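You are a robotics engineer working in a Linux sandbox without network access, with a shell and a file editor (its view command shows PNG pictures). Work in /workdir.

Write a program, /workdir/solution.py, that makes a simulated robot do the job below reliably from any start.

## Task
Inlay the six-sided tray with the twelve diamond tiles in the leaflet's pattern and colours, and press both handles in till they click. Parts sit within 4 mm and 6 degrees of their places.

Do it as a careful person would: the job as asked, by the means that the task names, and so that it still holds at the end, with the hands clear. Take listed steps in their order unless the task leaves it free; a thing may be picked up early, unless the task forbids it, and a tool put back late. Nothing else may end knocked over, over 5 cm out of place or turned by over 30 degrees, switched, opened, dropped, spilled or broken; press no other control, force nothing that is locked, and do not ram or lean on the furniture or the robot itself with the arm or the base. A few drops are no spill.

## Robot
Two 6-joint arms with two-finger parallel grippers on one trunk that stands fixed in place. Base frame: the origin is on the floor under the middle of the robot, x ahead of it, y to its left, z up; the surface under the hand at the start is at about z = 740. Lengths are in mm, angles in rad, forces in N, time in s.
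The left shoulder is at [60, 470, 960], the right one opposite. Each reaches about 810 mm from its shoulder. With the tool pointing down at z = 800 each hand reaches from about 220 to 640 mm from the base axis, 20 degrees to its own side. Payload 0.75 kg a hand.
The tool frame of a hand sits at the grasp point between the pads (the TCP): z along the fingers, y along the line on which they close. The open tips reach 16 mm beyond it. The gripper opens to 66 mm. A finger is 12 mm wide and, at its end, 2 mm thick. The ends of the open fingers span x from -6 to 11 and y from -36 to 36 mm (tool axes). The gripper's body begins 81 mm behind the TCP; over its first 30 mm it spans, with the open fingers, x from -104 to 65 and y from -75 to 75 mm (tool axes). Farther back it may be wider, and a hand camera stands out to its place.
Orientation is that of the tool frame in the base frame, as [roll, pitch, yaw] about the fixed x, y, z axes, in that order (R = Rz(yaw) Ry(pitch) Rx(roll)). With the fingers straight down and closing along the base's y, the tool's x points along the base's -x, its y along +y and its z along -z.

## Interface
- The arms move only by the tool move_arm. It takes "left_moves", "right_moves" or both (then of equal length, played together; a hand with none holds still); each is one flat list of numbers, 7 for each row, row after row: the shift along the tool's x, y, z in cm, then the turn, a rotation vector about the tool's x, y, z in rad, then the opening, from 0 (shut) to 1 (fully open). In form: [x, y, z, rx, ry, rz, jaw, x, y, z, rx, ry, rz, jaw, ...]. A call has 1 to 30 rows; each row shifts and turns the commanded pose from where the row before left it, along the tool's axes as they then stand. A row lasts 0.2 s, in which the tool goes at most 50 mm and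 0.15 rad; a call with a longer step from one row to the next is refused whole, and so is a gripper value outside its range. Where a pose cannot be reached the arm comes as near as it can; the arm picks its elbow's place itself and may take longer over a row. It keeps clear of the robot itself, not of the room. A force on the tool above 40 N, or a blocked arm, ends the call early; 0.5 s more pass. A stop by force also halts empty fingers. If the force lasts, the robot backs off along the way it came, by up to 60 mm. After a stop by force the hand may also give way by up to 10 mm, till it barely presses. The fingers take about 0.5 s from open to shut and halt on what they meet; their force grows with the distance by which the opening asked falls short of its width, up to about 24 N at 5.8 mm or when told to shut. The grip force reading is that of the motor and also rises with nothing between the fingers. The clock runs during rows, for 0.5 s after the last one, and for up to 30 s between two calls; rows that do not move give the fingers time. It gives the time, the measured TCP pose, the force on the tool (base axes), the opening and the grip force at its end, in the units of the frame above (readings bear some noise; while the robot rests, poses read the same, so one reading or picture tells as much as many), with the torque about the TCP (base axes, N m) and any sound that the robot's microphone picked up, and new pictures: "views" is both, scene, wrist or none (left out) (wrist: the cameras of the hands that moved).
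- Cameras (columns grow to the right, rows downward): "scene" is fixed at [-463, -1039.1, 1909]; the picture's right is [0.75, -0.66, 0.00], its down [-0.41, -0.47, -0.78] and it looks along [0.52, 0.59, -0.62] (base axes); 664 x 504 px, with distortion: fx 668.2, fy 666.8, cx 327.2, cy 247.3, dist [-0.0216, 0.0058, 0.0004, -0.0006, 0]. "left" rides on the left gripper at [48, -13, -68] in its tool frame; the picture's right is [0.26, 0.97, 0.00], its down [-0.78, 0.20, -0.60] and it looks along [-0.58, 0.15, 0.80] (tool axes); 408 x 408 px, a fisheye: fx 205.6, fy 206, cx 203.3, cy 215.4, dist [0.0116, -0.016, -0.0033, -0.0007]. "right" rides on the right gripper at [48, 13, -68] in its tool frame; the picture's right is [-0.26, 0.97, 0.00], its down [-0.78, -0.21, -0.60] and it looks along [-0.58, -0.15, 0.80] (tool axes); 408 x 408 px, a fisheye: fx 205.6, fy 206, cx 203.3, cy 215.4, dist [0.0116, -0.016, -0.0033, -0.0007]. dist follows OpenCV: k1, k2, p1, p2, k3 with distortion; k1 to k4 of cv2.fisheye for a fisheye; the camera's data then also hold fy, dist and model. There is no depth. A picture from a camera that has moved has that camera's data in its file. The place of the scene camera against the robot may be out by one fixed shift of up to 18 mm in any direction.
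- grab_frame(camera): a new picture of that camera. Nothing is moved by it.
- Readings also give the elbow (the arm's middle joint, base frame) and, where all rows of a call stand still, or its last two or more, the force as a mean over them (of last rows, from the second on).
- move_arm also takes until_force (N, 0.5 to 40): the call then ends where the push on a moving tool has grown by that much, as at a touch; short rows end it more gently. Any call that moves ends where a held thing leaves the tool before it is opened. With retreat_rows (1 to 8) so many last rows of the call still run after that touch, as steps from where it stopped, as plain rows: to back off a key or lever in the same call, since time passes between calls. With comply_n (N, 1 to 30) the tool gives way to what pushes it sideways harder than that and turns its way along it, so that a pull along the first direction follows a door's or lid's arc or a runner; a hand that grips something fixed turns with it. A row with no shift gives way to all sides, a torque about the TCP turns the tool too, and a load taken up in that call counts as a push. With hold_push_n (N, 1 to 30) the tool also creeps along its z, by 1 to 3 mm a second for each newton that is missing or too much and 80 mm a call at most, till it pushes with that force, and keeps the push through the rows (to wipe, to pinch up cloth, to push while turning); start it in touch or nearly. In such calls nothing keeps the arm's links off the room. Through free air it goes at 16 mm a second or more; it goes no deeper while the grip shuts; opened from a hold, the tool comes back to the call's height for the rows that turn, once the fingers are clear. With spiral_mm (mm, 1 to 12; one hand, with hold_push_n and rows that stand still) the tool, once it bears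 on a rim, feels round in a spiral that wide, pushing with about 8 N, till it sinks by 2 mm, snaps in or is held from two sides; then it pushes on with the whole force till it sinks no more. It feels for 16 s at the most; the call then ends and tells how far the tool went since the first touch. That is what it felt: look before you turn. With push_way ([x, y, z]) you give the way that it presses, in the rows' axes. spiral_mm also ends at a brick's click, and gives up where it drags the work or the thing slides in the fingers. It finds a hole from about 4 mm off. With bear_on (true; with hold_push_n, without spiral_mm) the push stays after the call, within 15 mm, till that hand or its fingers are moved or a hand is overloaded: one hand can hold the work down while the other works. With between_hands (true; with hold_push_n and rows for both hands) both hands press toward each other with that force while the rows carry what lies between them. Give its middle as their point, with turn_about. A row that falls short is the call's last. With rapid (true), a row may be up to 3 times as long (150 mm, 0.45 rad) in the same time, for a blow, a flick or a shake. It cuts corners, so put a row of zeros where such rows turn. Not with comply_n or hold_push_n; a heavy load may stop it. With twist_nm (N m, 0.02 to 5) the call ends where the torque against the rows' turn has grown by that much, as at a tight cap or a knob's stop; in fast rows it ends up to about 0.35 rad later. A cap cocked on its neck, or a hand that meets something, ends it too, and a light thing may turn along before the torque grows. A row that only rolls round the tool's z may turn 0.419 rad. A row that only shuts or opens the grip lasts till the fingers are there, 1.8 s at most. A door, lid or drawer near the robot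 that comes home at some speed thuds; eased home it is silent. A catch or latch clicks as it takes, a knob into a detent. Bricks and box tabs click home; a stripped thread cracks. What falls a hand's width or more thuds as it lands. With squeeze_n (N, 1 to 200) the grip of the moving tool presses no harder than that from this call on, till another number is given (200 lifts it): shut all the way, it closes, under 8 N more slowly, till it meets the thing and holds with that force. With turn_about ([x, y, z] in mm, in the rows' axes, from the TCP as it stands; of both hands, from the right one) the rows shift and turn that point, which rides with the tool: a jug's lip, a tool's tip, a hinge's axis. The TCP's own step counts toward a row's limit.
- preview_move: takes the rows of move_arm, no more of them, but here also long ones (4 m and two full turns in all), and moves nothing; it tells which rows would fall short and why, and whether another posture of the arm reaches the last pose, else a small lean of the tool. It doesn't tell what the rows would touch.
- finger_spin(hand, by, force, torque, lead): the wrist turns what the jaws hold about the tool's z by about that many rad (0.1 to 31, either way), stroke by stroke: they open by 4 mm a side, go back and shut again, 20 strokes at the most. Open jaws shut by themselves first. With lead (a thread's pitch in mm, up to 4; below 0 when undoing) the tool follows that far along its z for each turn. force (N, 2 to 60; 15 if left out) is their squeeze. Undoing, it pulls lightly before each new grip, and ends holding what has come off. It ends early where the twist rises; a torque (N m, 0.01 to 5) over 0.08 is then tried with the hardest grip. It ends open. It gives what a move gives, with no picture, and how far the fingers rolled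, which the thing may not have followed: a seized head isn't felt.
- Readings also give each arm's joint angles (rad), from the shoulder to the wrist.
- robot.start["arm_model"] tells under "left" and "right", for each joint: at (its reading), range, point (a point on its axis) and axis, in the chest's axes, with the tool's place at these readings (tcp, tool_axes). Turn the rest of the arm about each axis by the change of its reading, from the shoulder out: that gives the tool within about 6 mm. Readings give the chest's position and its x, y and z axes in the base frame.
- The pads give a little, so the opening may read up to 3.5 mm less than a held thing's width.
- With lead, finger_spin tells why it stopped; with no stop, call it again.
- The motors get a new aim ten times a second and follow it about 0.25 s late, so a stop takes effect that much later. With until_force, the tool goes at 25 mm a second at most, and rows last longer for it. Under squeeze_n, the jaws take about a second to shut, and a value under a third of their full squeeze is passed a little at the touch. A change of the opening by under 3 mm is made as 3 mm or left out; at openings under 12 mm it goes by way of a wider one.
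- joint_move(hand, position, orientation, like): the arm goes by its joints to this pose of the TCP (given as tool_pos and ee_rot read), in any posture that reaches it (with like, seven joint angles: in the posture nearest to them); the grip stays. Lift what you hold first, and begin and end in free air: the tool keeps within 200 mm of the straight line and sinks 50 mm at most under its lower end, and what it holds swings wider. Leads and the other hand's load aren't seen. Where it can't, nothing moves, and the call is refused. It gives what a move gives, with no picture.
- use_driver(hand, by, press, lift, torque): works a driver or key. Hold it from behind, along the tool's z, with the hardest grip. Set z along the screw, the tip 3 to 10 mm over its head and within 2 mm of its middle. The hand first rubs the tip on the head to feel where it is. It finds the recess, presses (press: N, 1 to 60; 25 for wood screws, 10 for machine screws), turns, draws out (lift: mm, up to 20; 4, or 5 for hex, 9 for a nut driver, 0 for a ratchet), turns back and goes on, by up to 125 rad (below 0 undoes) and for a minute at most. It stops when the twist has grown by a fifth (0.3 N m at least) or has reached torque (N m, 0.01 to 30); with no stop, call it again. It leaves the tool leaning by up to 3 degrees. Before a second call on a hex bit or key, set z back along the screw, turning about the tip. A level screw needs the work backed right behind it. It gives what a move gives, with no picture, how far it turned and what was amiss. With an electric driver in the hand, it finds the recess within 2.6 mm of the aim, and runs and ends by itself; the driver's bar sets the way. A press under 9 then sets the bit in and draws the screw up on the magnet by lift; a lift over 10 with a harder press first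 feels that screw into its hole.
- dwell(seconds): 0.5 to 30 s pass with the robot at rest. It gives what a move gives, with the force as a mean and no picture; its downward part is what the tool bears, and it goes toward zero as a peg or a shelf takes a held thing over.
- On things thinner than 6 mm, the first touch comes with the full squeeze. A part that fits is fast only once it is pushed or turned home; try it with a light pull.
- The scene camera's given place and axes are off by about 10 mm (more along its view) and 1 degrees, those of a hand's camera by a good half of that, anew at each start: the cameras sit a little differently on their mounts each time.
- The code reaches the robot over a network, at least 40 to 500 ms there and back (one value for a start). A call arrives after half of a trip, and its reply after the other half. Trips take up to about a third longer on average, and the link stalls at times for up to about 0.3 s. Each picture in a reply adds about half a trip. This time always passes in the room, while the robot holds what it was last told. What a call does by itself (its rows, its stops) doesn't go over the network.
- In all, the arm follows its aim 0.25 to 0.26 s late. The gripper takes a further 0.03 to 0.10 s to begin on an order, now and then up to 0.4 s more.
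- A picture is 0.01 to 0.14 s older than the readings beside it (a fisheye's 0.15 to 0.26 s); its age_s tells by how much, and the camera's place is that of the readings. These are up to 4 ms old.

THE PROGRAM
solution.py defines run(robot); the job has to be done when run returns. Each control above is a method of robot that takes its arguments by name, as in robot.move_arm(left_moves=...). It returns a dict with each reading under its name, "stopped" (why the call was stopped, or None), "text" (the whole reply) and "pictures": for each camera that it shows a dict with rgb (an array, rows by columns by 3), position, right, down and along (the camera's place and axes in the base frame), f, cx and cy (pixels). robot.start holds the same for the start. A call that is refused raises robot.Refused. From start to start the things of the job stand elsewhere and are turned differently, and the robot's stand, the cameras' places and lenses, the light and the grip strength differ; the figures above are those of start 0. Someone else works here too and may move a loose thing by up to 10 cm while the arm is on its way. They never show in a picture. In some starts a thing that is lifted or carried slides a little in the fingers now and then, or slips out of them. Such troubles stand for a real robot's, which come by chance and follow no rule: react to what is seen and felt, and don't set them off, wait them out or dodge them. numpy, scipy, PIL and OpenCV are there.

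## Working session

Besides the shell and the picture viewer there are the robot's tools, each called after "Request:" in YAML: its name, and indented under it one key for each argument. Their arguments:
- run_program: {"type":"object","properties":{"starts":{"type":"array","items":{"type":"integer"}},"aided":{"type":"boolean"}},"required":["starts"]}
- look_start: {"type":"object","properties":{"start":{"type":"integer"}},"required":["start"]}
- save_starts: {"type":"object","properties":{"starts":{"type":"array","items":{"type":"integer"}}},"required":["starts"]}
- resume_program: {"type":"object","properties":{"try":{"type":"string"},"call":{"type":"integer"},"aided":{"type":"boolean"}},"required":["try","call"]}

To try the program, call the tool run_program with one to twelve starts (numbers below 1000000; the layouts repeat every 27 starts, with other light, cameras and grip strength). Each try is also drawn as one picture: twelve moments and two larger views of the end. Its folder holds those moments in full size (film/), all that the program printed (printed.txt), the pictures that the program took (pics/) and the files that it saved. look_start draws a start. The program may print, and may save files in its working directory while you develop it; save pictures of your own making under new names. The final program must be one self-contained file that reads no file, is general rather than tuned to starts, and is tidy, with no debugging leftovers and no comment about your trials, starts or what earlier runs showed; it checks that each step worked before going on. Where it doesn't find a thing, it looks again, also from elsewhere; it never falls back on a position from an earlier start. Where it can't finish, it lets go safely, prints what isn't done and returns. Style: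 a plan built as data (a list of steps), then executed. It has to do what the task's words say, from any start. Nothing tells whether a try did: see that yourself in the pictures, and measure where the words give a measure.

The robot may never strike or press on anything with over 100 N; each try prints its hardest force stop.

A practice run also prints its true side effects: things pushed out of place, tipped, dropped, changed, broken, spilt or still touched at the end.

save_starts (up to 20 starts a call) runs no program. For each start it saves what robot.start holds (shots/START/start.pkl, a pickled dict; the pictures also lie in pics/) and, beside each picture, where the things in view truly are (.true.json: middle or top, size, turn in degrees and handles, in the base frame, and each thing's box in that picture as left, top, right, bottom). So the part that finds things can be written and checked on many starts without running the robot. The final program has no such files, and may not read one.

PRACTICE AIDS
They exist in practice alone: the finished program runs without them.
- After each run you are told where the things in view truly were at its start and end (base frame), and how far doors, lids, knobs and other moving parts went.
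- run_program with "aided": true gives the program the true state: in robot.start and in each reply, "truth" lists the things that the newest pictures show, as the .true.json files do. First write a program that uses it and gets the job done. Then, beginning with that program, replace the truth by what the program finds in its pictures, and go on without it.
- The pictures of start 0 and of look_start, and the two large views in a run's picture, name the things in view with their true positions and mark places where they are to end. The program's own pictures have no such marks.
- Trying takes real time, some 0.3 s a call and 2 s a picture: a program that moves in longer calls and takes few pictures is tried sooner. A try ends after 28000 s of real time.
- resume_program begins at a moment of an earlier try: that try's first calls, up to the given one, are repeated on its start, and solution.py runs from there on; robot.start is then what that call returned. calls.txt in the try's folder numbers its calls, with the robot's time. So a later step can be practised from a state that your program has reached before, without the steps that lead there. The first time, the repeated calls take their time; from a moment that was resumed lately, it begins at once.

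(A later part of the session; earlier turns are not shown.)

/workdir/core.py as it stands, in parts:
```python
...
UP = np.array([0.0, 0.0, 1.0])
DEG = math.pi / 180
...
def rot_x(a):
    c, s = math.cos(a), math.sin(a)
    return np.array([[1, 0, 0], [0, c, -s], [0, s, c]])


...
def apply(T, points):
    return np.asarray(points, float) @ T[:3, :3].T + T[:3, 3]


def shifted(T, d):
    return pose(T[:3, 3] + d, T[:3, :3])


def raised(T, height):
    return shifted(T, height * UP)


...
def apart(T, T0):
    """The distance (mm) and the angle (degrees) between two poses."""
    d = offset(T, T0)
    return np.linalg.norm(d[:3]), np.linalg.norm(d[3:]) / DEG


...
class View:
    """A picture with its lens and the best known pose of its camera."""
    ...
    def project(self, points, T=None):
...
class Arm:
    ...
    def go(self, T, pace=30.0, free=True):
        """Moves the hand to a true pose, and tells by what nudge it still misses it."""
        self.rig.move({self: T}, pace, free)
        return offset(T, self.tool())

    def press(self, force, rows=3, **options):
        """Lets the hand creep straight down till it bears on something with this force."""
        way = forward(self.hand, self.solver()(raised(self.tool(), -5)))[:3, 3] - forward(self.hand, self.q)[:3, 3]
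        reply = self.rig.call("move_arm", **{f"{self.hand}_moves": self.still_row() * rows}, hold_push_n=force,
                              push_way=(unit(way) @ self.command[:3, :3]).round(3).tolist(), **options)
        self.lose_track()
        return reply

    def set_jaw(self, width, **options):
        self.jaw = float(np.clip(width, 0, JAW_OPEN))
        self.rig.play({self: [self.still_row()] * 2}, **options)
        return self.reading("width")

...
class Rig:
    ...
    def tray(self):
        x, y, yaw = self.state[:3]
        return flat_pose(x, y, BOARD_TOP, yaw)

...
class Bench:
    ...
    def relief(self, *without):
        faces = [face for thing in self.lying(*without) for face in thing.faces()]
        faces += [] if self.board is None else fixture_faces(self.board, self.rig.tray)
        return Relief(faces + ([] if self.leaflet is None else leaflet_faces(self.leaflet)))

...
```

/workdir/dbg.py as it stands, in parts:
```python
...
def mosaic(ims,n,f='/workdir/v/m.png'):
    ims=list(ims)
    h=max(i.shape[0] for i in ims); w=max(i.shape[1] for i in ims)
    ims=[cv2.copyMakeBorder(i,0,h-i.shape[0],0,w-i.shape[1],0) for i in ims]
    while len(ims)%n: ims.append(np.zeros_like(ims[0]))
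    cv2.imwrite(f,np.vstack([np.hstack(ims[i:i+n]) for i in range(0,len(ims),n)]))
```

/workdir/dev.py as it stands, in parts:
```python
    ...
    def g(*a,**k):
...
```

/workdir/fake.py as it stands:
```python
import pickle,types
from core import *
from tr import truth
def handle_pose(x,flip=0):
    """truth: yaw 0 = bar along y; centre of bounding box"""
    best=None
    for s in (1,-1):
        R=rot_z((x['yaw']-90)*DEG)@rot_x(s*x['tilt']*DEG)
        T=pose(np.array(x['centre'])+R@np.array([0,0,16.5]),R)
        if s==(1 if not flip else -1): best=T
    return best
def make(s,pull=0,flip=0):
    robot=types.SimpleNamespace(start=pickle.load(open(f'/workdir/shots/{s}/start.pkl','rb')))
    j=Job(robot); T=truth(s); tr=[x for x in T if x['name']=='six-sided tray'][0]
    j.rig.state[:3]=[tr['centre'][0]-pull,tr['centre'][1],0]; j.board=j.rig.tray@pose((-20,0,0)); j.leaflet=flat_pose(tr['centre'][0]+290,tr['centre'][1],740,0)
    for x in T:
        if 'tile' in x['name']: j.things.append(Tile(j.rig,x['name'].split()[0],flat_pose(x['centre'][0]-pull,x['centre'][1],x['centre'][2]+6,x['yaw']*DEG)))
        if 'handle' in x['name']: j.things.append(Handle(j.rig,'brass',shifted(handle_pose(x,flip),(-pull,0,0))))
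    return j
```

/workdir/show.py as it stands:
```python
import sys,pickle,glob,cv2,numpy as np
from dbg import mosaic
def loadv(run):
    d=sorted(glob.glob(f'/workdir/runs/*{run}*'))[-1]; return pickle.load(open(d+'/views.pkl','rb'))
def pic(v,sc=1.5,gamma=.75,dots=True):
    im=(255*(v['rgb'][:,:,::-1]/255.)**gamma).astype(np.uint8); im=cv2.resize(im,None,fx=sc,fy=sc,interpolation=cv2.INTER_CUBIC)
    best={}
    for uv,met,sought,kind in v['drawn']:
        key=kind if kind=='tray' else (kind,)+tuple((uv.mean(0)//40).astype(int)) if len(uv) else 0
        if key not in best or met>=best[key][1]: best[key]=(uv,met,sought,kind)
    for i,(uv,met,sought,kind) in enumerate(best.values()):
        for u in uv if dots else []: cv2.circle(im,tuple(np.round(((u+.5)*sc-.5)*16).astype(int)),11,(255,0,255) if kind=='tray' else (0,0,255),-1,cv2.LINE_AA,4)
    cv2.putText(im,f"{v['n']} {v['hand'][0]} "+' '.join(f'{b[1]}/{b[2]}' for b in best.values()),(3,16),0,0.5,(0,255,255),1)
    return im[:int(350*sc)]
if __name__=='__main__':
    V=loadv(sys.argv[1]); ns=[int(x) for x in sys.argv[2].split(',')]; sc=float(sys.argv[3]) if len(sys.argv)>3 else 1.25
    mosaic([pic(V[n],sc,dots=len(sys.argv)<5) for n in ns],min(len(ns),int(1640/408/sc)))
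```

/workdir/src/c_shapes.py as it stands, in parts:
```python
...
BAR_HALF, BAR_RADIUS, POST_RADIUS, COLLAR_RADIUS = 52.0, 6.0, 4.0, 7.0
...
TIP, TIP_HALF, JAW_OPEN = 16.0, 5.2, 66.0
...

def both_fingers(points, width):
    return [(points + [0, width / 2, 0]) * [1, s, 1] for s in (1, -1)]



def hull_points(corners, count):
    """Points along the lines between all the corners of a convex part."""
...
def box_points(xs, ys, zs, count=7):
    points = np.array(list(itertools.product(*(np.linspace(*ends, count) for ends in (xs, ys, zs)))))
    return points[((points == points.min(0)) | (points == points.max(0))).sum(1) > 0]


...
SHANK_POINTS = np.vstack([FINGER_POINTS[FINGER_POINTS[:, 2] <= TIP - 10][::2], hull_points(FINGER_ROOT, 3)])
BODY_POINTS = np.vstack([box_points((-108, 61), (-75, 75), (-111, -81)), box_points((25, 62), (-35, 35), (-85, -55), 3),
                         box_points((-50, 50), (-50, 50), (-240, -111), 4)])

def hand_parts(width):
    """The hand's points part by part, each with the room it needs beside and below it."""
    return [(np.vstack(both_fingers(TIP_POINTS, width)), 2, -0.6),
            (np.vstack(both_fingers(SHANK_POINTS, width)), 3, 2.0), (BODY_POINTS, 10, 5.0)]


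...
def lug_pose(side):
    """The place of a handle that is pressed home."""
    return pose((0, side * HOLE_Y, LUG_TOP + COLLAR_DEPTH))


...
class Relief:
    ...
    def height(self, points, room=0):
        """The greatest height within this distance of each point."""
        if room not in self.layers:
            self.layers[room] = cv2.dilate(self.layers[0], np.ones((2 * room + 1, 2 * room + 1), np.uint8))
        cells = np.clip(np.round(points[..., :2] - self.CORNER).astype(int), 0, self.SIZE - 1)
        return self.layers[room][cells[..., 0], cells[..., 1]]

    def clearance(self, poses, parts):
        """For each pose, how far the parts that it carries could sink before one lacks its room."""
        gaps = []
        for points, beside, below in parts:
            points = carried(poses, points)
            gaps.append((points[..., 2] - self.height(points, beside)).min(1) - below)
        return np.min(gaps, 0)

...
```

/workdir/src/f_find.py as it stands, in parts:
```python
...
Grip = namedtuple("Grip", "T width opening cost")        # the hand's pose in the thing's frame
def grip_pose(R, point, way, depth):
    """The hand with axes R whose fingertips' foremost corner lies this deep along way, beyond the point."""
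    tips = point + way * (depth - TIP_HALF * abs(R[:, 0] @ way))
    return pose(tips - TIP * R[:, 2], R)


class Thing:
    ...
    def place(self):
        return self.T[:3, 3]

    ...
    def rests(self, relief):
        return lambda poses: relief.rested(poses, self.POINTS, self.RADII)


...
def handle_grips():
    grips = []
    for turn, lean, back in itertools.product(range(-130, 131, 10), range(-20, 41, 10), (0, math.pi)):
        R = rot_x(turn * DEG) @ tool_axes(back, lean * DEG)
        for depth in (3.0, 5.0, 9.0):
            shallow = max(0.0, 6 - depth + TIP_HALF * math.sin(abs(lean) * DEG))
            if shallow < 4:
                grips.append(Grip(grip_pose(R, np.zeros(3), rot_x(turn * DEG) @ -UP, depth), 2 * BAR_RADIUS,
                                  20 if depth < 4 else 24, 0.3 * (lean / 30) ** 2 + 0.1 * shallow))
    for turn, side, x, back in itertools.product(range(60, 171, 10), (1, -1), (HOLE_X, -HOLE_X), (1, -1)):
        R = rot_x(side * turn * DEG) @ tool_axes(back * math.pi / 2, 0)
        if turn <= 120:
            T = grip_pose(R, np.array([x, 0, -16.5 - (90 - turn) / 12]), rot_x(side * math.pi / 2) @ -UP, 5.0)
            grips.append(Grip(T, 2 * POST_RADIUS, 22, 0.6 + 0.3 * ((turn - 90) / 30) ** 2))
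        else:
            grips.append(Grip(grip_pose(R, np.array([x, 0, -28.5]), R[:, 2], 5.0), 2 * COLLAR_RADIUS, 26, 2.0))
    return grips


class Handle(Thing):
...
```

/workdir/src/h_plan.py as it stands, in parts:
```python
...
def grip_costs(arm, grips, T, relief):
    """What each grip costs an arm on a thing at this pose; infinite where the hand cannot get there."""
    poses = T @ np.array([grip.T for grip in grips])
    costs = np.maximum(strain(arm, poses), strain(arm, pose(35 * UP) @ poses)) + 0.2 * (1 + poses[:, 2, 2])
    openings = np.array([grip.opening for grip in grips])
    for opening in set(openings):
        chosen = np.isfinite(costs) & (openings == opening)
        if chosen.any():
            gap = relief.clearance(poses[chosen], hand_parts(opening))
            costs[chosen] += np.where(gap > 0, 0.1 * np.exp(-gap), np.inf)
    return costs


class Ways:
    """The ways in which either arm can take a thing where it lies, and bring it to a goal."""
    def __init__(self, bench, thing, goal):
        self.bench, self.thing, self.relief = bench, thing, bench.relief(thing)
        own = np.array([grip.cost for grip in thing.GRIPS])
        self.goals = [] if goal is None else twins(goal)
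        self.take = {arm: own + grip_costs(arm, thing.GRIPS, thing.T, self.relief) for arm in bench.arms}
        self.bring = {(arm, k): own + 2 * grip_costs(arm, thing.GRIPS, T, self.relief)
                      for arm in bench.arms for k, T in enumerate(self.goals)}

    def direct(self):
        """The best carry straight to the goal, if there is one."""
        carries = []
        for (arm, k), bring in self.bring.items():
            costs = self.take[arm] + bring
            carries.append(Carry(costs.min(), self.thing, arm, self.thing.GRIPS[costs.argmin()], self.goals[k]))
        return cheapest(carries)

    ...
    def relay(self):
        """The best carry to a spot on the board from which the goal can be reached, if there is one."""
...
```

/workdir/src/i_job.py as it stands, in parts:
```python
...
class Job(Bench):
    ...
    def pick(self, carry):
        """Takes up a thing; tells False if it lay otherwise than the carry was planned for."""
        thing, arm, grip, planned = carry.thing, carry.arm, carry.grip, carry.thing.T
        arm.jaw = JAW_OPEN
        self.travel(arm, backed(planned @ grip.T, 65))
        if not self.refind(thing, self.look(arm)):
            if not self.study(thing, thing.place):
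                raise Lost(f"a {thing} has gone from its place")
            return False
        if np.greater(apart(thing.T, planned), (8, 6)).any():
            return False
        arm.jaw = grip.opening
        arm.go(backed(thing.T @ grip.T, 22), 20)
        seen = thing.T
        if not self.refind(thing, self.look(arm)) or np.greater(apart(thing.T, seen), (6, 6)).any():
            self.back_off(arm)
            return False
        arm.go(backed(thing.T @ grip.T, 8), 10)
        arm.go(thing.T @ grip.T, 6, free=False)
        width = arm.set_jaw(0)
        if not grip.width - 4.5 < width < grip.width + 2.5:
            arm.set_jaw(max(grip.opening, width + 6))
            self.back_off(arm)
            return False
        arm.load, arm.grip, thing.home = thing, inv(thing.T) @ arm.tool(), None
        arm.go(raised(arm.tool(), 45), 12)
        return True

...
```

```bash
cd /workdir && tail -3 runs/019*/log.txt | cut -c1-200; cat dbg.py | head -30; cat > t11.py <<'E'
from show import *
from core import *
V=loadv('019')[-4:]; ims=[]
for v in V:
    w=View.__new__(View); w.T=v['T']; w.focal=v['focal']; w.centre=v['centre']; w.dist=v['dist']; w.fisheye=True
    sc=2; im=(255*(v['rgb'][:,:,::-1]/255.)**.5).astype(np.uint8); im=cv2.resize(im,None,fx=sc,fy=sc,interpolation=cv2.INTER_CUBIC)
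    H=v['truth']['H']
    for y in range(-75,76,25):
        for z in (16,-24,-50,-81,-111,-150):
            u=w.project(apply(H,[0,y,z])); cv2.circle(im,tuple(((u+.5)*sc).astype(int)),2,(0,0,255),-1)
    ims.append(im[:560,100:716])
mosaic(ims,2)
E
python t11.py
```

```text
60 < set_jaw L 14 = 13.80 
77 < set_jaw L 66 = 65.90 
79 < set_jaw L 14 = 14.10 
from core import *
import pickle
np.set_printoptions(precision=2,suppress=True,linewidth=200)
def draw(view,edgesets=(),sc=2,gamma=0.7,found=None,text=None):
    im=(255*(np.clip(view.rgb[:,:,::-1],0,255)/255)**gamma).astype(np.uint8); im=cv2.resize(im,None,fx=sc,fy=sc,interpolation=cv2.INTER_CUBIC)
    if view.fisheye:
        m=cv2.resize(view.usable,None,fx=sc,fy=sc)<.5; im[m]=im[m]*0.6+np.array([60,0,40])
    cols=[(0,0,255),(255,0,255),(0,255,0),(255,255,0),(0,255,255)]
    for i,e in enumerate(edgesets):
        if len(e)==0: continue
        for u in view.project(e[:,:3]):
            if np.abs(u).max()<2000: cv2.circle(im,tuple(np.round(((u+.5)*sc-.5)*16).astype(int)),12,cols[i%5],-1,cv2.LINE_AA,4)
    if text: cv2.putText(im,text,(3,16),0,0.55,(0,255,255),1)
    return im
def mosaic(ims,n,f='/workdir/v/m.png'):
    ims=list(ims)
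    h=max(i.shape[0] for i in ims); w=max(i.shape[1] for i in ims)
    ims=[cv2.copyMakeBorder(i,0,h-i.shape[0],0,w-i.shape[1],0) for i in ims]
    while len(ims)%n: ims.append(np.zeros_like(ims[0]))
    cv2.imwrite(f,np.vstack([np.hstack(ims[i:i+n]) for i in range(0,len(ims),n)]))
```

View /workdir/v/m.png

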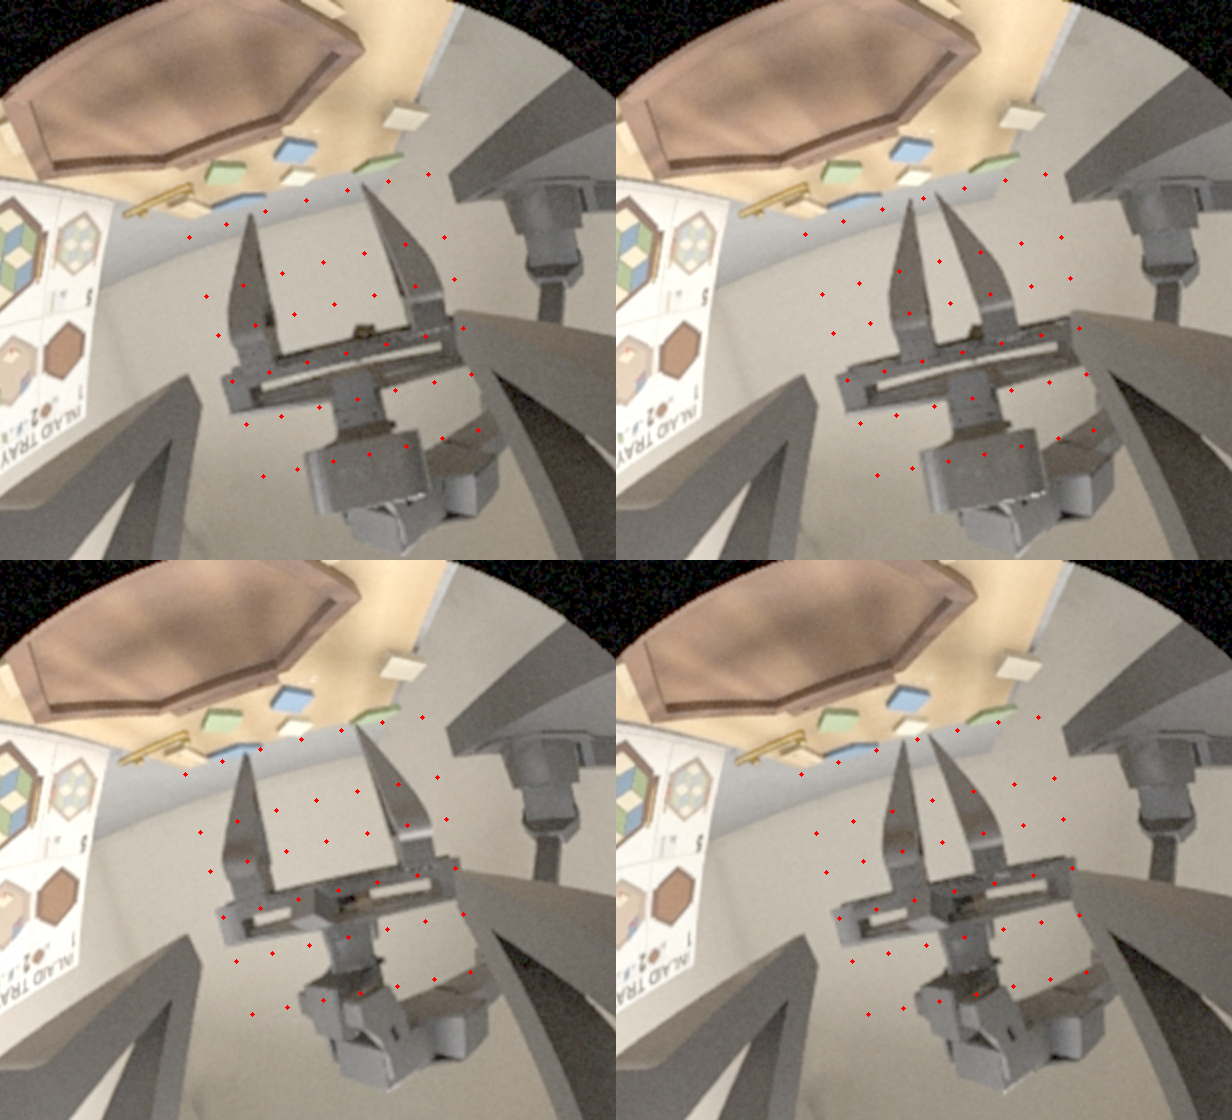

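```bash
cd /workdir && python - <<'E'
s=open('src/c_shapes.py').read()
a=s.index('BODY_POINTS ='); b=s.index('def hand_parts')
s=s[:a]+'''BODY_POINTS = np.vstack([box_points((-40, 28), (-76, 76), (-105, -76), 5), box_points((-108, -30), (-40, 40), (-160, -81), 4),
                         box_points((25, 62), (-35, 35), (-105, -55), 3), box_points((-50, 50), (-50, 50), (-240, -111), 4)])


'''+s[b:]
s=s.replace("(BODY_POINTS, 10, 5.0)]","(BODY_POINTS, 8, 3.0)]").replace("def both_fingers(points, width):\n    return [(points + [0, width / 2, 0]) * [1, s, 1] for s in (1, -1)]\n\n\n\n","def both_fingers(points, width):\n    return [(points + [0, width / 2, 0]) * [1, s, 1] for s in (1, -1)]\n\n\n")
open('src/c_shapes.py','w').write(s)
s=open('src/h_plan.py').read()
s=s.replace('''            gap = relief.clearance(poses[chosen], hand_parts(opening))
''','''            gap = relief.clearance(poses[chosen], hand_parts(opening)) + 5 * np.abs(poses[chosen, 2, 1])
''')
s=s.replace('''        self.take = {arm: own + grip_costs(arm, thing.GRIPS, thing.T, self.relief) for arm in bench.arms}''','''        T = thing.rests(self.relief)(thing.T[None])[0]
        T = T if apart(T, thing.T)[0] < 4 else thing.T
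        self.take = {arm: own + grip_costs(arm, thing.GRIPS, T, self.relief) for arm in bench.arms}''')
open('src/h_plan.py','w').write(s)
s=open('src/f_find.py').read()
s=s.replace('''        for depth in (3.0, 5.0, 9.0):
            shallow = max(0.0, 6 - depth + TIP_HALF * math.sin(abs(lean) * DEG))
            if shallow < 4:
                grips.append(Grip(grip_pose(R, np.zeros(3), rot_x(turn * DEG) @ -UP, depth), 2 * BAR_RADIUS,
                                  20 if depth < 4 else 24, 0.3 * (lean / 30) ** 2 + 0.1 * shallow))''','''        for depth in (3.5, 5.5, 10.0):
            shallow = max(0.0, 6 - depth + TIP_HALF * math.sin(abs(lean) * DEG))
            if shallow < 4:
                grips.append(Grip(grip_pose(R, np.zeros(3), rot_x(turn * DEG) @ -UP, depth), 2 * BAR_RADIUS, 24,
                                  0.3 * (lean / 30) ** 2 + 0.1 * shallow))''')
open('src/f_find.py','w').write(s)
s=open('src/i_job.py').read()
s=s.replace('''        arm.go(thing.T @ grip.T, 6, free=False)
        width = arm.set_jaw(0)
''','''        gap = self.relief(thing).clearance((thing.T @ grip.T)[None], hand_parts(grip.opening))[0]
        arm.go(raised(thing.T @ grip.T, np.clip(0.5 - gap, 0, 2)), 6, free=False)
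        if gap < 2 and isinstance(thing, Handle):
            arm.set_jaw(grip.width + 3)
            arm.press(2)
        width = arm.set_jaw(0)
''')
open('src/i_job.py','w').write(s)
E
./build.sh; cp exp_handle.py solution.py; python - <<'E'
s=open('fake.py').read()
s=s.replace('''        if 'handle' in x['name']: j.things.append(Handle(j.rig,'brass',shifted(handle_pose(x,flip),(-pull,0,0))))''','''        if 'handle' in x['name']:
            rel=j.relief(); c=[shifted(handle_pose(x,f),(-pull,0,0)) for f in (0,1)]
            def misfit(T):
                P=apply(T,Handle.POINTS); g=P[:,2]-Handle.RADII-rel.height(P); bar=np.abs(Handle.POINTS[:,2])<1
                return abs(g.min())+abs(g[~bar&(Handle.POINTS[:,2]<-20)].min())*.3+abs(g[bar].min())*.3
            c.sort(key=misfit); T=c[flip] if misfit(c[1])-misfit(c[0])<1 else c[0]
            j.things.append(Handle(j.rig,'brass',T))''')
open('fake.py','w').write(s)
E
cat > t12.py <<'E'
from fake import *
from dev import fp,fmt
for s in range(27):
 o=[]
 for flip in (0,1):
  j=make(s,pull=0); tx=j.rig.tray[0,3]
  j=make(s,pull=max(0,tx-495),flip=flip)
  j.things=[t for t in j.things if isinstance(t,Handle)]
  for h in j.things:
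        side=np.sign(h.place[1]-j.rig.tray[1,3])
        w=Ways(j,h,raised(j.rig.tray@lug_pose(side),5)); c=w.direct(); r=None if c else w.relay()
        def d(c): 
            H=c.thing.T@c.grip.T; G=c.goal@c.grip.T; return f"{c.cost:.1f} w{c.grip.width:.0f} {math.acos(-H[2,2])/DEG:.0f}>{math.acos(-G[2,2])/DEG:.0f}"
        o.append('D '+d(c) if c else 'R '+d(r) if r else 'NONE')
 print(s,o[0::2],o[1::2])
E
python t12.py
```

```text
0 ['NONE', 'D 2.2 w8 21>70'] ['D 0.6 w12 10>50', 'D 0.6 w12 10>50']
1 ['NONE', 'D 2.3 w8 21>70'] ['R 2.7 w8 19>18', 'D 1.1 w12 21>70']
2 ['R 2.8 w8 19>18', 'D 2.4 w8 31>60'] ['D 1.1 w12 21>70', 'NONE']
3 ['D 0.3 w12 10>10', 'D 0.3 w12 10>10'] ['D 2.3 w8 19>60', 'D 2.3 w8 19>60']
4 ['D 0.4 w12 46>40', 'D 0.6 w12 16>70'] ['D 1.1 w12 21>70', 'D 1.1 w12 21>70']
5 ['R 2.8 w8 19>18', 'D 2.2 w8 21>70'] ['NONE', 'D 2.2 w8 21>70']
6 ['D 1.2 w12 21>70', 'R 2.9 w8 29>29'] ['D 1.4 w12 23>70', 'D 2.3 w8 21>70']
7 ['NONE', 'D 2.2 w8 21>70'] ['D 0.7 w12 3>60', 'D 0.7 w12 3>60']
8 ['NONE', 'D 1.1 w12 21>70'] ['R 3.8 w14 12>49', 'R 3.8 w14 12>49']
9 ['D 2.2 w8 21>70', 'D 1.4 w12 23>70'] ['R 2.0 w12 10>10', 'R 2.0 w12 10>10']
10 ['D 2.3 w8 31>60', 'D 2.3 w8 31>60'] ['D 0.3 w12 10>10', 'D 0.3 w12 10>10']
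11 ['NONE', 'D 2.3 w8 21>70'] ['NONE', 'NONE']
12 ['NONE', 'NONE'] ['D 0.4 w12 30>30', 'D 0.4 w12 30>30']
13 ['D 2.4 w8 12>60', 'D 2.4 w8 12>60'] ['D 1.4 w12 32>61', 'R 2.8 w8 29>28']
14 ['R 2.7 w8 19>18', 'D 2.4 w8 31>60'] ['NONE', 'NONE']
15 ['D 0.7 w12 4>60', 'D 0.7 w12 4>60'] ['NONE', 'NONE']
16 ['NONE', 'D 2.3 w8 21>70'] ['D 0.5 w12 10>50', 'D 0.5 w12 10>50']
17 ['R 2.8 w8 29>28', 'D 2.4 w8 31>60'] ['NONE', 'NONE']
18 ['R 4.0 w14 14>49', 'R 4.0 w14 14>49'] ['D 1.1 w12 19>70', 'D 1.1 w12 19>70']
19 ['R 2.8 w8 19>18', 'D 2.3 w8 21>70'] ['NONE', 'NONE']
20 ['D 1.2 w12 21>70', 'NONE'] ['D 0.3 w12 20>20', 'D 0.3 w12 20>20']
21 ['D 0.3 w12 10>10', 'D 0.3 w12 10>10'] ['D 1.4 w12 23>70', 'D 1.4 w12 23>70']
22 ['NONE', 'NONE'] ['R 2.5 w8 19>18', 'D 1.1 w12 21>70']
23 ['D 1.2 w12 26>62', 'D 1.2 w12 26>62'] ['D 1.5 w12 23>70', 'D 1.5 w12 23>70']
24 ['D 0.3 w12 20>20', 'D 0.3 w12 20>20'] ['D 1.5 w12 23>70', 'D 1.5 w12 23>70']
25 ['D 0.7 w12 0>60', 'D 0.7 w12 0>60'] ['D 0.5 w12 10>50', 'D 0.5 w12 10>50']
26 ['D 1.0 w12 13>50', 'D 1.0 w12 13>50'] ['D 2.3 w8 25>60', 'D 1.4 w12 25>71']
```

Request:
run_program:
  starts: [9]
  aided: true

```text
start 9: the program ran to its end; ended at 326 s after 149 calls; force stops 0; side effects: none; picture: runs/020_start9/film.png
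truly, at the start (base frame, mm): cream diamond tile middle [309.0, 265.0, 761.0], turned -69.0 degrees; cream diamond tile middle [540.0, -144.0, 761.0], turned 153.0 degrees; cream diamond tile middle [448.0, 427.0, 761.0], turned -88.0 degrees; cream diamond tile middle [448.0, -277.0, 761.0], turned -93.0 degrees; green diamond tile middle [438.0, -157.0, 761.0], turned -95.0 degrees; green diamond tile middle [526.0, 307.0, 761.0], turned -88.0 degrees; green diamond tile middle [536.0, -277.0, 761.0], turned -93.0 degrees; green diamond tile middle [324.0, 468.0, 761.0], turned 33.0 degrees; blue diamond tile middle [550.0, 470.0, 761.0], turned -25.0 degrees; blue diamond tile middle [350.0, -157.0, 761.0], turned -93.0 degrees; blue diamond tile middle [438.0, 307.0, 761.0], turned -86.0 degrees; blue diamond tile middle [355.0, -326.0, 761.0], turned -112.0 degrees; brass handle middle [621.0, 323.0, 762.0], turned -87.0 degrees; brass handle middle [631.0, -300.0, 762.0], turned -40.0 degrees; six-sided tray middle [495.0, 75.0, 765.0], turned -90.0 degrees; inlay carrying board middle [475.0, 75.0, 753.0], turned -90.0 degrees
truly, at the end (base frame, mm): cream diamond tile middle [309.0, 265.0, 761.0], turned -69.0 degrees; cream diamond tile middle [540.0, -144.0, 761.0], turned 153.0 degrees; cream diamond tile middle [448.0, 427.0, 761.0], turned -88.0 degrees; cream diamond tile middle [448.0, -277.0, 761.0], turned -93.0 degrees; green diamond tile middle [438.0, -157.0, 761.0], turned -95.0 degrees; green diamond tile middle [526.0, 307.0, 761.0], turned -88.0 degrees; green diamond tile middle [536.0, -277.0, 761.0], turned -93.0 degrees; green diamond tile middle [324.0, 468.0, 761.0], turned 33.0 degrees; blue diamond tile middle [550.0, 470.0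, 761.0], turned -25.0 degrees; blue diamond tile middle [350.0, -157.0, 761.0], turned -93.0 degrees; blue diamond tile middle [439.0, 325.0, 761.0], turned -84.0 degrees; blue diamond tile middle [355.0, -326.0, 761.0], turned -112.0 degrees; brass handle middle [504.0, 112.0, 770.0], turned -80.0 degrees; brass handle middle [491.0, -52.0, 794.0], turned -93.0 degrees
", line 23, in body
    j.travel(arm,pose(T[:3,3]+(TIP+6+25)*UP,R)); arm.go(pose(T[:3,3]+(TIP+6+12)*UP,R),10)
    ~~~~~~~~^^^^^^^^^^^^^^^^^^^^^^^^^^^^^^^^^^^
  File "/workdir/core.py", line 1279, in travel
    arm.go(T, 40)
    ~~~~~~^^^^^^^
  File "/workdir/dev.py", line 78, in go2
    m=go(self,T,pace,free)
  File "/workdir/core.py", line 841, in go
    self.rig.move({self: T}, pace, free)
    ~~~~~~~~~~~~~^^^^^^^^^^^^^^^^^^^^^^^
  File "/workdir/core.py", line 920, in move
    raise Trouble(f"a pose is beyond the {arm.hand} arm's reach")
core.Trouble: a pose is beyond the right arm's reach
```

```bash
cd /workdir && sed -n '/THING/,$p' runs/020*/log.txt | cut -c1-330
```

```text
118 THING brass(641.1,-310.4,761.8 y49.9 t89.5)
118 THING brass(617.1,308.8,760.0 y3.2 t83.7)
118 > fetch 
118  > pick  <1.47 brass(617.1,308.8,760.0 y3.2 t83.7) L w12/24 c0.37 tool-tilt28 ->(490.2,200.9,815.2 y0.2 t0.0)>
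127    refind view26 brass(616.7,310.7,760.1 y2.7 t87.1) True (160, 188) [-0.4  1.8  0.1] [-3.5  0.6 -0.6]
131    refind view27 brass(616.2,310.9,760.1 y2.1 t88.6) True (105, 143) [-0.5  0.3  0. ] [-1.4 -1.9 -0.5]
133    go L (613.4,303.1,779.8 y-1.6 t24.4) miss [1.2 1.7 0.6] [ 0.1 -0.2  0.3] F [6.3, -2.9, -1.1]
134    go L (613.2,306.0,774.3 y-1.6 t24.4) miss [-0.   3.8 -1.8] [0.2 0.4 0.5] F [2.1, -1.9, 5.6]
136   < set_jaw L 15.00 = 14.70 
137    press 2 {} 1.2s went [ 0.3 -0.2 -0.1] [-0.1 -0.1  0. ] F [-6.2, 2.0, 4.7] w 14.4 []
138   < set_jaw L 0 = 11.80 
140  < pick  = True 
140 < fetch  = <1.47 brass(616.2,310.9,760.1 y2.1 t88.6) L w12/24 c0.37 tool-tilt24 ->(490.2,200.9,815.2 y0.2 t0.0)> 
159  grip view28 shift(tool) [ 2.1 -1.   1.4] turn [-0.6 -2.1 -0.6] [(79, 112)] w 11.8
159  tray view28 232 265 [-0.4  2.2 -1.9] [0.16 0.17 0.18]
161  go L (486.2,215.7,834.9 y12.0 t70.0) miss [-1.6 -1.2  0.8] [-0.1  0.6  0.2] F [1.1, 0.9, 0.5]
162  grip view29 shift(tool) [-0.5  0.   0.9] turn [ 0.   1.5 -0.2] [(81, 113)] w 11.8
162  tray view29 72 97 [ 0.1 -0.   0. ] [-0.04 -0.    0.04]
164  go L (486.9,216.8,827.3 y10.5 t69.9) miss [-0.7  0.1  0.3] [-0.3  0.4  0.1] F [-2.7, -0.4, 0.1]
164  grip view30 shift(tool) [ 0.3 -0.1 -0.9] turn [ 0.4 -1.3  0.4] [(80, 115)] w 11.8
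164  tray view30 73 90 [ 0.  -0.1  0.1] [-0.02 -0.01  0.01]
167  go L (486.4,215.8,822.0 y11.8 t70.4) miss [ 1.1  0.1 -0.8] [-0.2  0.6  0.5] F [0.3, 0.5, 0.4]
168  grip view31 shift(tool) [-0.2  0.2  0.9] turn [-0.2  1.2 -0.3] [(81, 113)] w 11.8
168  tray view31 65 84 [ 0.1 -0.1  0.2] [-0.02 -0.03 -0.  ]
168 TRUTH [('brass han', [494.0, 201.0, 801.0], 89.0, 3), ('brass han', [631.0, -300.0, 762.0], -40.0, 91), ('six-sided', [495.0, 75.0, 765.0], -90.0, 0), ('tray leaf', [766.0, 74.0, 873.0], -90.0, 0)]
168 handle off [-1.3 -1.  11.5] [-0.1 -0.7  0.7]
169  press 4 {} 1.4s went [-0.1 -0.4 -3.3] [-0.7  0.1  0.4] F [-0.8, 0.8, 6.0] w 11.8 []
169 handle off [-1.3 -1.5  8.3] [-0.8 -0.6  1. ]
170  grip view32 shift(tool) [-0.   0.4 -1. ] turn [ 0.7 -1.9  0.6] [(78, 114)] w 11.8
170  tray view32 69 83 [ 0.   0.1 -0.4] [0.   0.05 0.03]
170 handle off [-1.5 -0.8  9. ] [-0.  -0.4 -1. ]
170 TRUTH [('brass han', [494.0, 200.0, 798.0], 89.0, 4), ('brass han', [631.0, -300.0, 762.0], -40.0, 91), ('six-sided', [495.0, 75.0, 765.0], -90.0, 0), ('tray leaf', [766.0, 74.0, 873.0], -90.0, 0)]
187  press 10 {'spiral_mm': 4} 17.0s went [ 0.1 -3.  -0.9] [-0.8 -0.3 -0.8] F [-4.8, 0.3, 9.9] w 12.2 ['the left tool went since the first touch: [0.0, -2.9, -1.0]']
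187 handle off [-1.6 -4.   8.3] [-0.8 -0.8 -1.7]
188  grip view33 shift(tool) [0.3 0.4 3. ] turn [ 0.6 -1.9 -0.9] [(86, 119)] w 12.2
188  tray view33 68 90 [-0.2 -0.3  0.1] [-0.1  -0.03  0.02]
188 handle off [-0.3 -6.7  8. ] [-0.3  0.8 -3.2]
188 TRUTH [('brass han', [494.0, 201.0, 798.0], 91.0, 11), ('brass han', [631.0, -300.0, 762.0], -40.0, 91), ('six-sided', [495.0, 75.0, 765.0], -90.0, 0), ('tray leaf', [766.0, 74.0, 873.0], -90.0, 0)]
189 < set_jaw L 21.20 = 21.10 
191 TRUTH [('brass han', [504.0, 113.0, 770.0], -80.0, 91), ('brass han', [631.0, -300.0, 762.0], -40.0, 91), ('six-sided', [495.0, 75.0, 765.0], -90.0, 0)]
192  tray view34 167 183 [-0.3 -0.5  0.5] [-0.23  0.17 -0.1 ]
192  refind view34 brass(490.0,194.7,813.2 y-3.0 t0.9) False (36, 162) [0. 0. 0.] [0. 0. 0.]
209  go L (490.2,201.3,839.2 y90.0 t0.0) miss [ 2.7 -2.2  0.5] [-0.3 -0.3 -0.2] F [0.7, -0.4, 1.7]
211  press 8 {} 1.9s went [ -1.1   0.1 -20.6] [-0.1  0.1 -0.1] F [0.1, -1.2, 1.9] w 0.0 []
211 tip z -9.1
211 TRUTH [('brass han', [504.0, 113.0, 770.0], -80.0, 91), ('brass han', [631.0, -300.0, 762.0], -40.0, 91), ('six-sided', [495.0, 75.0, 765.0], -90.0, 0)]
213  press 16 {} 1.9s went [  1.3  -0.8 -26.7] [-0.2 -0.2 -0.2] F [-2.5, 1.7, 15.0] w 0.0 []
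213 tip z -35.7
213 TRUTH [('brass han', [504.0, 113.0, 770.0], -80.0, 91), ('brass han', [631.0, -300.0, 762.0], -40.0, 91), ('six-sided', [495.0, 75.0, 765.0], -90.0, 0)]
215  press 25 {} 2.0s went [ 2.8 -1.7 -0.4] [-0.5 -0.8  0. ] F [-6.5, 3.6, 25.9] w 0.0 []
215 tip z -36.2
215 TRUTH [('brass han', [504.0, 113.0, 770.0], -80.0, 91), ('brass han', [631.0, -300.0, 762.0], -40.0, 91), ('six-sided', [495.0, 75.0, 765.0], -90.0, 0)]
217 > fetch 
217  < relay  = <2.22 brass(641.1,-310.4,761.8 y49.9 t89.5) R w12/24 c0.25 tool-tilt9 ->(352.0,-45.1,761.3 y-179.7 t88.5)> 
217  > pick  <2.22 brass(641.1,-310.4,761.8 y49.9 t89.5) R w12/24 c0.25 tool-tilt9 ->(352.0,-45.1,761.3 y-179.7 t88.5)>
221    refind view35 brass(641.2,-308.8,759.4 y50.3 t87.8) True (140, 200) [ 0.1  1.7 -2.4] [1.2 1.2 0.4]
224    refind view36 brass(641.0,-309.4,759.3 y50.3 t87.2) True (111, 162) [-0.2 -0.6 -0. ] [0.7 0.1 0.1]
226    go R (638.9,-307.9,779.7 y-129.7 t7.3) miss [0.3 0.9 0.4] [ 0.3 -0.2 -0.3] F [-4.9, -0.6, 1.8]
227    go R (639.6,-308.5,773.7 y-129.7 t7.3) miss [-3.1  1.  -1.5] [-0.3  0.4 -0. ] F [-0.1, -0.4, 1.4]
228   < set_jaw R 15.00 = 15.00 
229    press 2 {} 1.2s went [-0.1 -0.4 -1.4] [-0.  -0.1 -0. ] F [3.7, 1.7, 8.3] w 15.0 []
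230   < set_jaw R 0 = 11.80 
233  < pick  = True 
233  > put_down  <2.22 brass(641.0,-309.4,759.3 y50.3 t87.2) R w12/24 c0.25 tool-tilt7 ->(352.0,-45.1,761.3 y-179.7 t88.5)>
246    grip view37 shift(tool) [-0.1 -4.4 -1.5] turn [21.6  1.   0.2] [(32, 129), (69, 127)] w 11.8
246    tray view37 137 138 [-0.2  0.8  0. ] [0.05 0.02 0.12]
249    go R (352.0,-46.9,788.0 y0.3 t8.5) miss [ 0.8 -0.7 -0.1] [-0.1 -0.5 -0.2] F [-0.4, 0.5, 0.2]
251   < set_jaw R 20.80 = 20.80 
253  > pick  <0.49 brass(353.3,-44.1,775.8 y179.8 t70.3) R w12/24 c0.00 tool-tilt10 ->(491.2,-48.2,815.2 y-179.8 t0.0)>
264    tray view38 211 217 [ 0.5 -0.2  0.8] [ 0.12 -0.24 -0.01]
264    refind view38 brass(353.0,-44.6,768.8 y178.6 t72.2) True (120, 182) [-0.3 -0.6 -7. ] [-1.9 -0.9 -1.3]
266    tray view39 87 93 [-0.1  0.4 -0. ] [-0.01 -0.01  0.06]
266    refind view39 brass(353.1,-45.4,764.3 y179.4 t72.9) True (99, 159) [ 0.1 -0.8 -4.4] [-0.8 -2.5  0.8]
268    go R (352.7,-42.3,778.0 y179.4 t13.7) miss [ 0.4 -0.3  0.7] [-0.2 -0.4  0. ] F [0.9, -0.8, 1.0]
270    go R (352.7,-44.0,772.2 y179.4 t13.7) miss [-0.3 -1.7 -3.1] [-0.2 -0.1 -0.1] F [0.9, 1.5, 5.8]
271   < set_jaw R 15.00 = 15.40 
272    press 2 {} 1.3s went [-0.3  0.2  0. ] [-0. -0.  0.] F [0.2, -0.6, 4.8] w 15.4 []
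274   < set_jaw R 0 = 11.80 
276  < pick  = True 
276 < fetch  = <0.49 brass(353.1,-45.4,764.3 y179.4 t72.9) R w12/24 c0.00 tool-tilt14 ->(491.2,-48.2,815.2 y-179.8 t0.0)> [1.3s]
282  grip view40 shift(tool) [-0.5 -0.9  2.2] turn [17.9  4.4 -0.7] [(52, 115), (73, 124)] w 11.8
282  tray view40 309 343 [ 0.4 -0.8 -0.7] [-0.15 -0.02 -0.22]
288  go R (489.9,-60.2,831.9 y176.0 t77.9) miss [-0.8  0.7  0.3] [ 0.6  0.5 -0.2] F [0.5, 1.2, -0.5]
289  grip view41 shift(tool) [ 0.  0. -0.] turn [ 0.6  0.2 -0.2] [(77, 125)] w 11.8
289  tray view41 147 207 [ 0.3 -0.2  0.1] [-0.04  0.06 -0.07]
291  go R (490.0,-60.1,823.8 y175.8 t78.4) miss [0.2 0.7 1.5] [ 0.7  0.5 -0.4] F [-3.0, -2.2, 1.6]
292  grip view42 shift(tool) [-0.1  0.1 -0.7] turn [-0.8  0.8  0.4] [(91, 123)] w 11.8
292  tray view42 173 261 [-0.1 -0.2 -0.4] [-0.04  0.04 -0.01]
293  go R (489.8,-59.5,818.7 y175.1 t77.7) miss [-0.7  0.4  0.9] [ 0.1  0.4 -0.1] F [0.8, -0.1, 0.8]
294  grip view43 shift(tool) [ 0.1  0.  -0.3] turn [0.8 0.6 0. ] [(86, 124)] w 11.8
294  tray view43 208 269 [ 0.1 -0.1 -0. ] [-0.02 -0.02 -0.04]
294 TRUTH [('brass han', [504.0, 113.0, 770.0], -80.0, 91), ('brass han', [496.0, -49.0, 797.0], -90.0, 1), ('six-sided', [495.0, 75.0, 765.0], -90.0, 0)]
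294 handle off [ 0.6 -0.6 10.1] [-0.9 -0.1  0.7]
296  press 4 {} 1.6s went [-0.1  0.6 -0.8] [ 0.6  0.1 -0.2] F [-2.3, -2.1, 5.5] w 11.8 []
296 handle off [ 0.5 -0.   9.4] [-0.3 -0.1  0.5]
297  grip view44 shift(tool) [-0.   0.   0.3] turn [0.1 0.3 0.3] [(95, 126)] w 11.8
297  tray view44 205 263 [0.1 0.2 0.3] [ 0.03 -0.03 -0.02]
297 handle off [0.5 0.1 9.2] [-0.4  0.2  0.8]
297 TRUTH [('brass han', [504.0, 113.0, 770.0], -80.0, 91), ('brass han', [495.0, -49.0, 797.0], -90.0, 1), ('six-sided', [495.0, 75.0, 765.0], -90.0, 0)]
314  press 10 {'spiral_mm': 4} 17.0s went [-5.4 -5.  -2.5] [-2.2 -2.9  2.6] F [-0.1, 4.6, 7.9] w 11.8 ['the right tool went since the first touch: [-5.3, -4.1, 0.4]']
314 handle off [-5.3 -4.9  6.3] [-2.6 -2.7  3.3]
314  grip view45 shift(tool) [-0.1  0.1  0.8] turn [-2.  -5.5 -1.4] [(71, 122)] w 11.8
314  tray view45 239 307 [-0.1 -0.5 -0.5] [-0.04  0.02 -0.  ]
314 handle off [-5.  -3.9  6.5] [-0.5 -5.4 -1.6]
314 TRUTH [('brass han', [504.0, 112.0, 770.0], -80.0, 91), ('brass han', [491.0, -52.0, 794.0], -93.0, 6), ('six-sided', [494.0, 74.0, 765.0], -90.0, 0)]
316 < set_jaw R 20.80 = 21.10 
318 TRUTH [('brass han', [504.0, 112.0, 770.0], -80.0, 91), ('brass han', [491.0, -52.0, 794.0], -93.0, 7), ('six-sided', [494.0, 74.0, 765.0], -90.0, 0)]
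319  tray view46 153 173 [-0.  -0.2 -0.2] [ 0.11  0.03 -0.05]
319  refind view46 brass(485.2,-50.3,810.1 y174.5 t6.8) True (111, 178) [-0.7  1.7 -1.7] [-0.6 -1.2 -4.1]
326 Traceback (most recent call last):
  File "/workdir/dev.py", line 106, in run
    try: body(robot)
         ~~~~^^^^^^^
  File "solution.py", line 23, in body
    j.travel(arm,pose(T[:3,3]+(TIP+6+25)*UP,R)); arm.go(pose(T[:3,3]+(TIP+6+12)*UP,R),10)
    ~~~~~~~~^^^^^^^^^^^^^^^^^^^^^^^^^^^^^^^^^^^
  File "/workdir/core.py", line 1279, in travel
    arm.go(T, 40)
    ~~~~~~^^^^^^^
  File "/workdir/dev.py", line 78, in go2
    m=go(self,T,pace,free)
  File "/workdir/core.py", line 841, in go
    self.rig.move({self: T}, pace, free)
    ~~~~~~~~~~~~~^^^^^^^^^^^^^^^^^^^^^^^
  File "/workdir/core.py", line 920, in move
    raise Trouble(f"a pose is beyond the {arm.hand} arm's reach")
core.Trouble: a pose is beyond the right arm's reach
```

```bash
cd /workdir && python show.py 020 31,32,43,44 2
```

```text
(no output)
```

View /workdir/v/m.png

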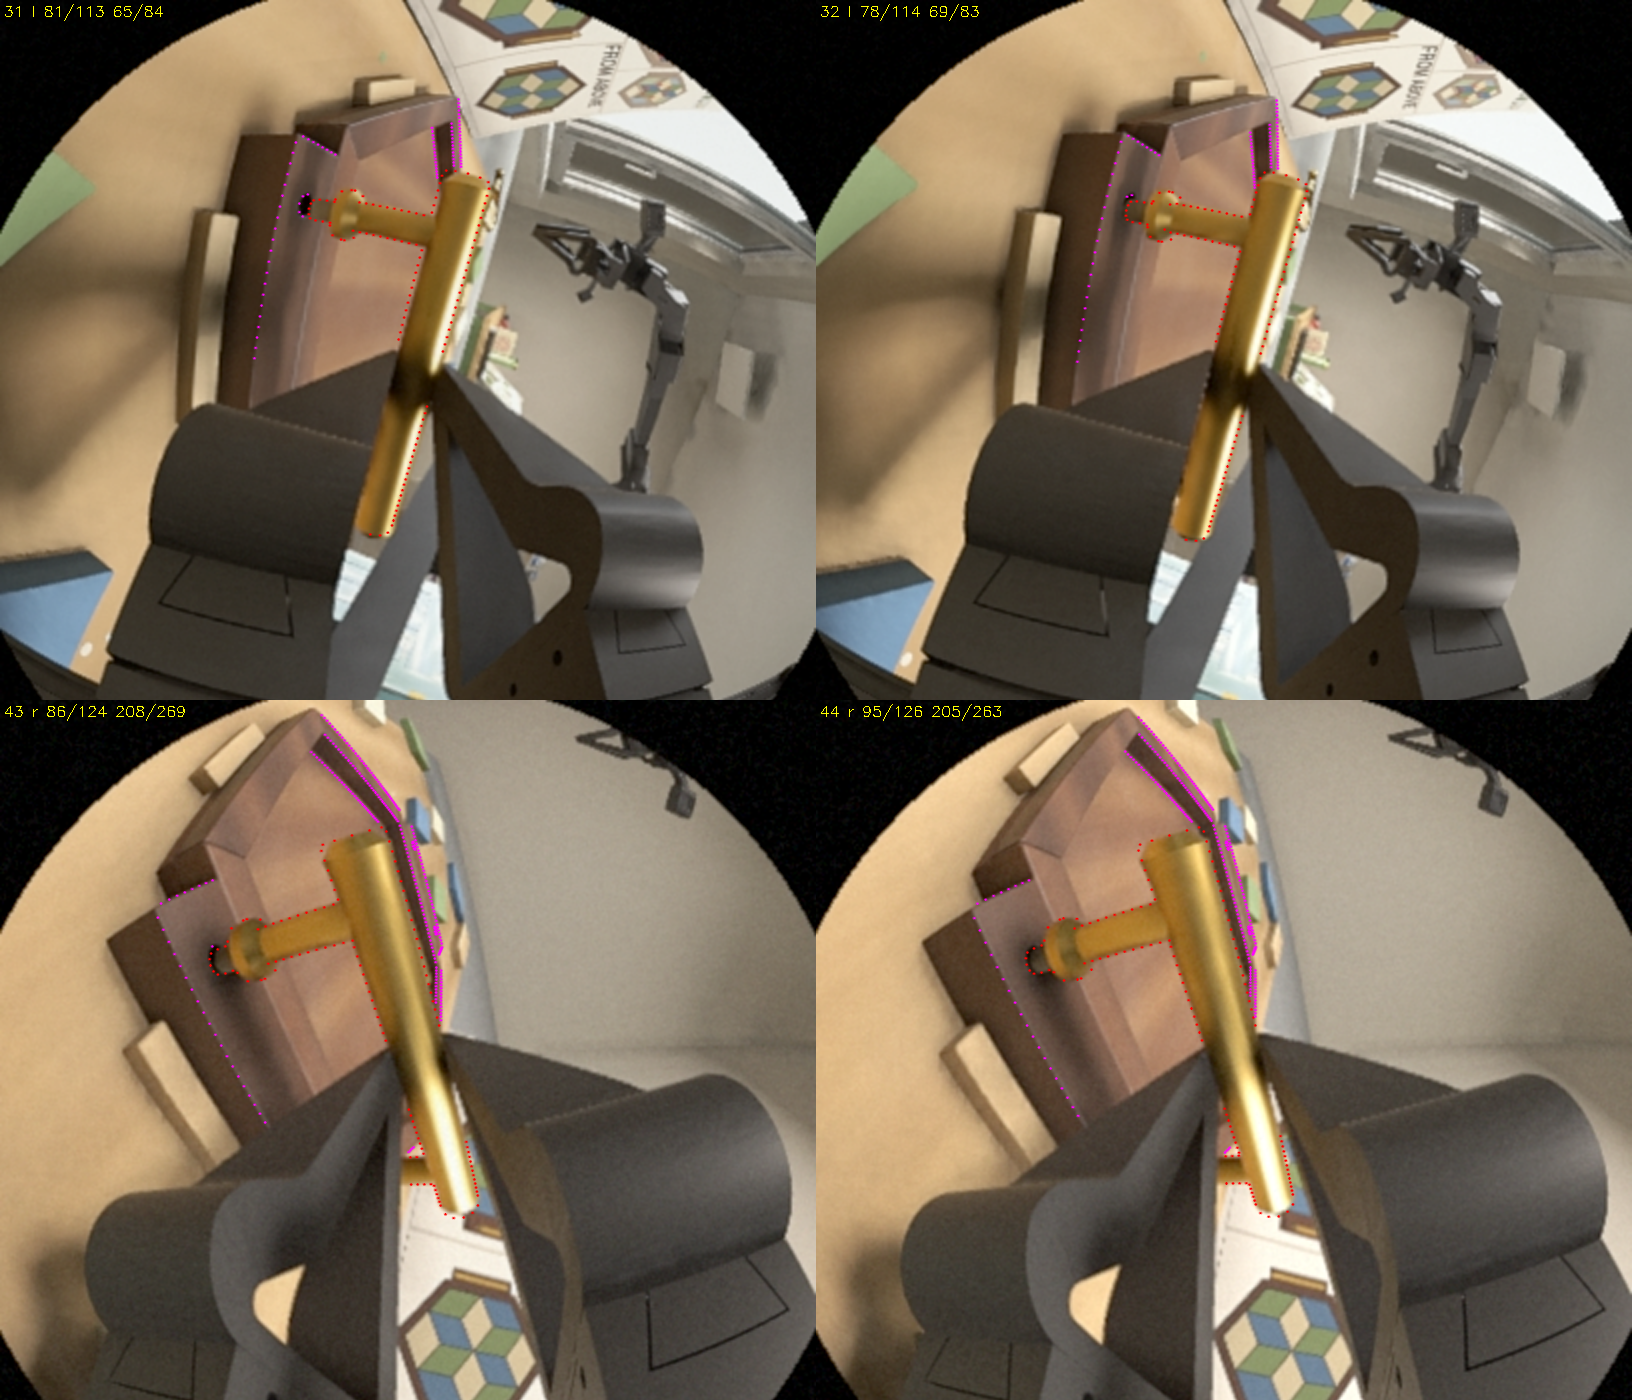

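```bash
cd /workdir && cat > z.py <<'E'
from show import *
def crop(v,cx,cy,r,sc,dots=False,gamma=.6):
    im=pic(v,sc,gamma,dots); return im[max(0,int((cy-r)*sc)):int((cy+r)*sc),max(0,int((cx-r*1.5)*sc)):int((cx+r*1.5)*sc)]
if __name__=='__main__':
    V=loadv(sys.argv[1]); r=int(sys.argv[2]); sc=float(sys.argv[3]); dots=int(sys.argv[4])
    ims=[crop(V[int(a.split(',')[0])],*map(int,a.split(',')[1:]),r,sc,dots) for a in sys.argv[5:]]
    mosaic(ims,min(len(ims),int(1500/(3*r*sc))))
E
python z.py 020 22 7 0 30,168,104 31,168,104 32,168,104 41,124,128 42,124,128 44,124,128
```

```text
(no output)
```

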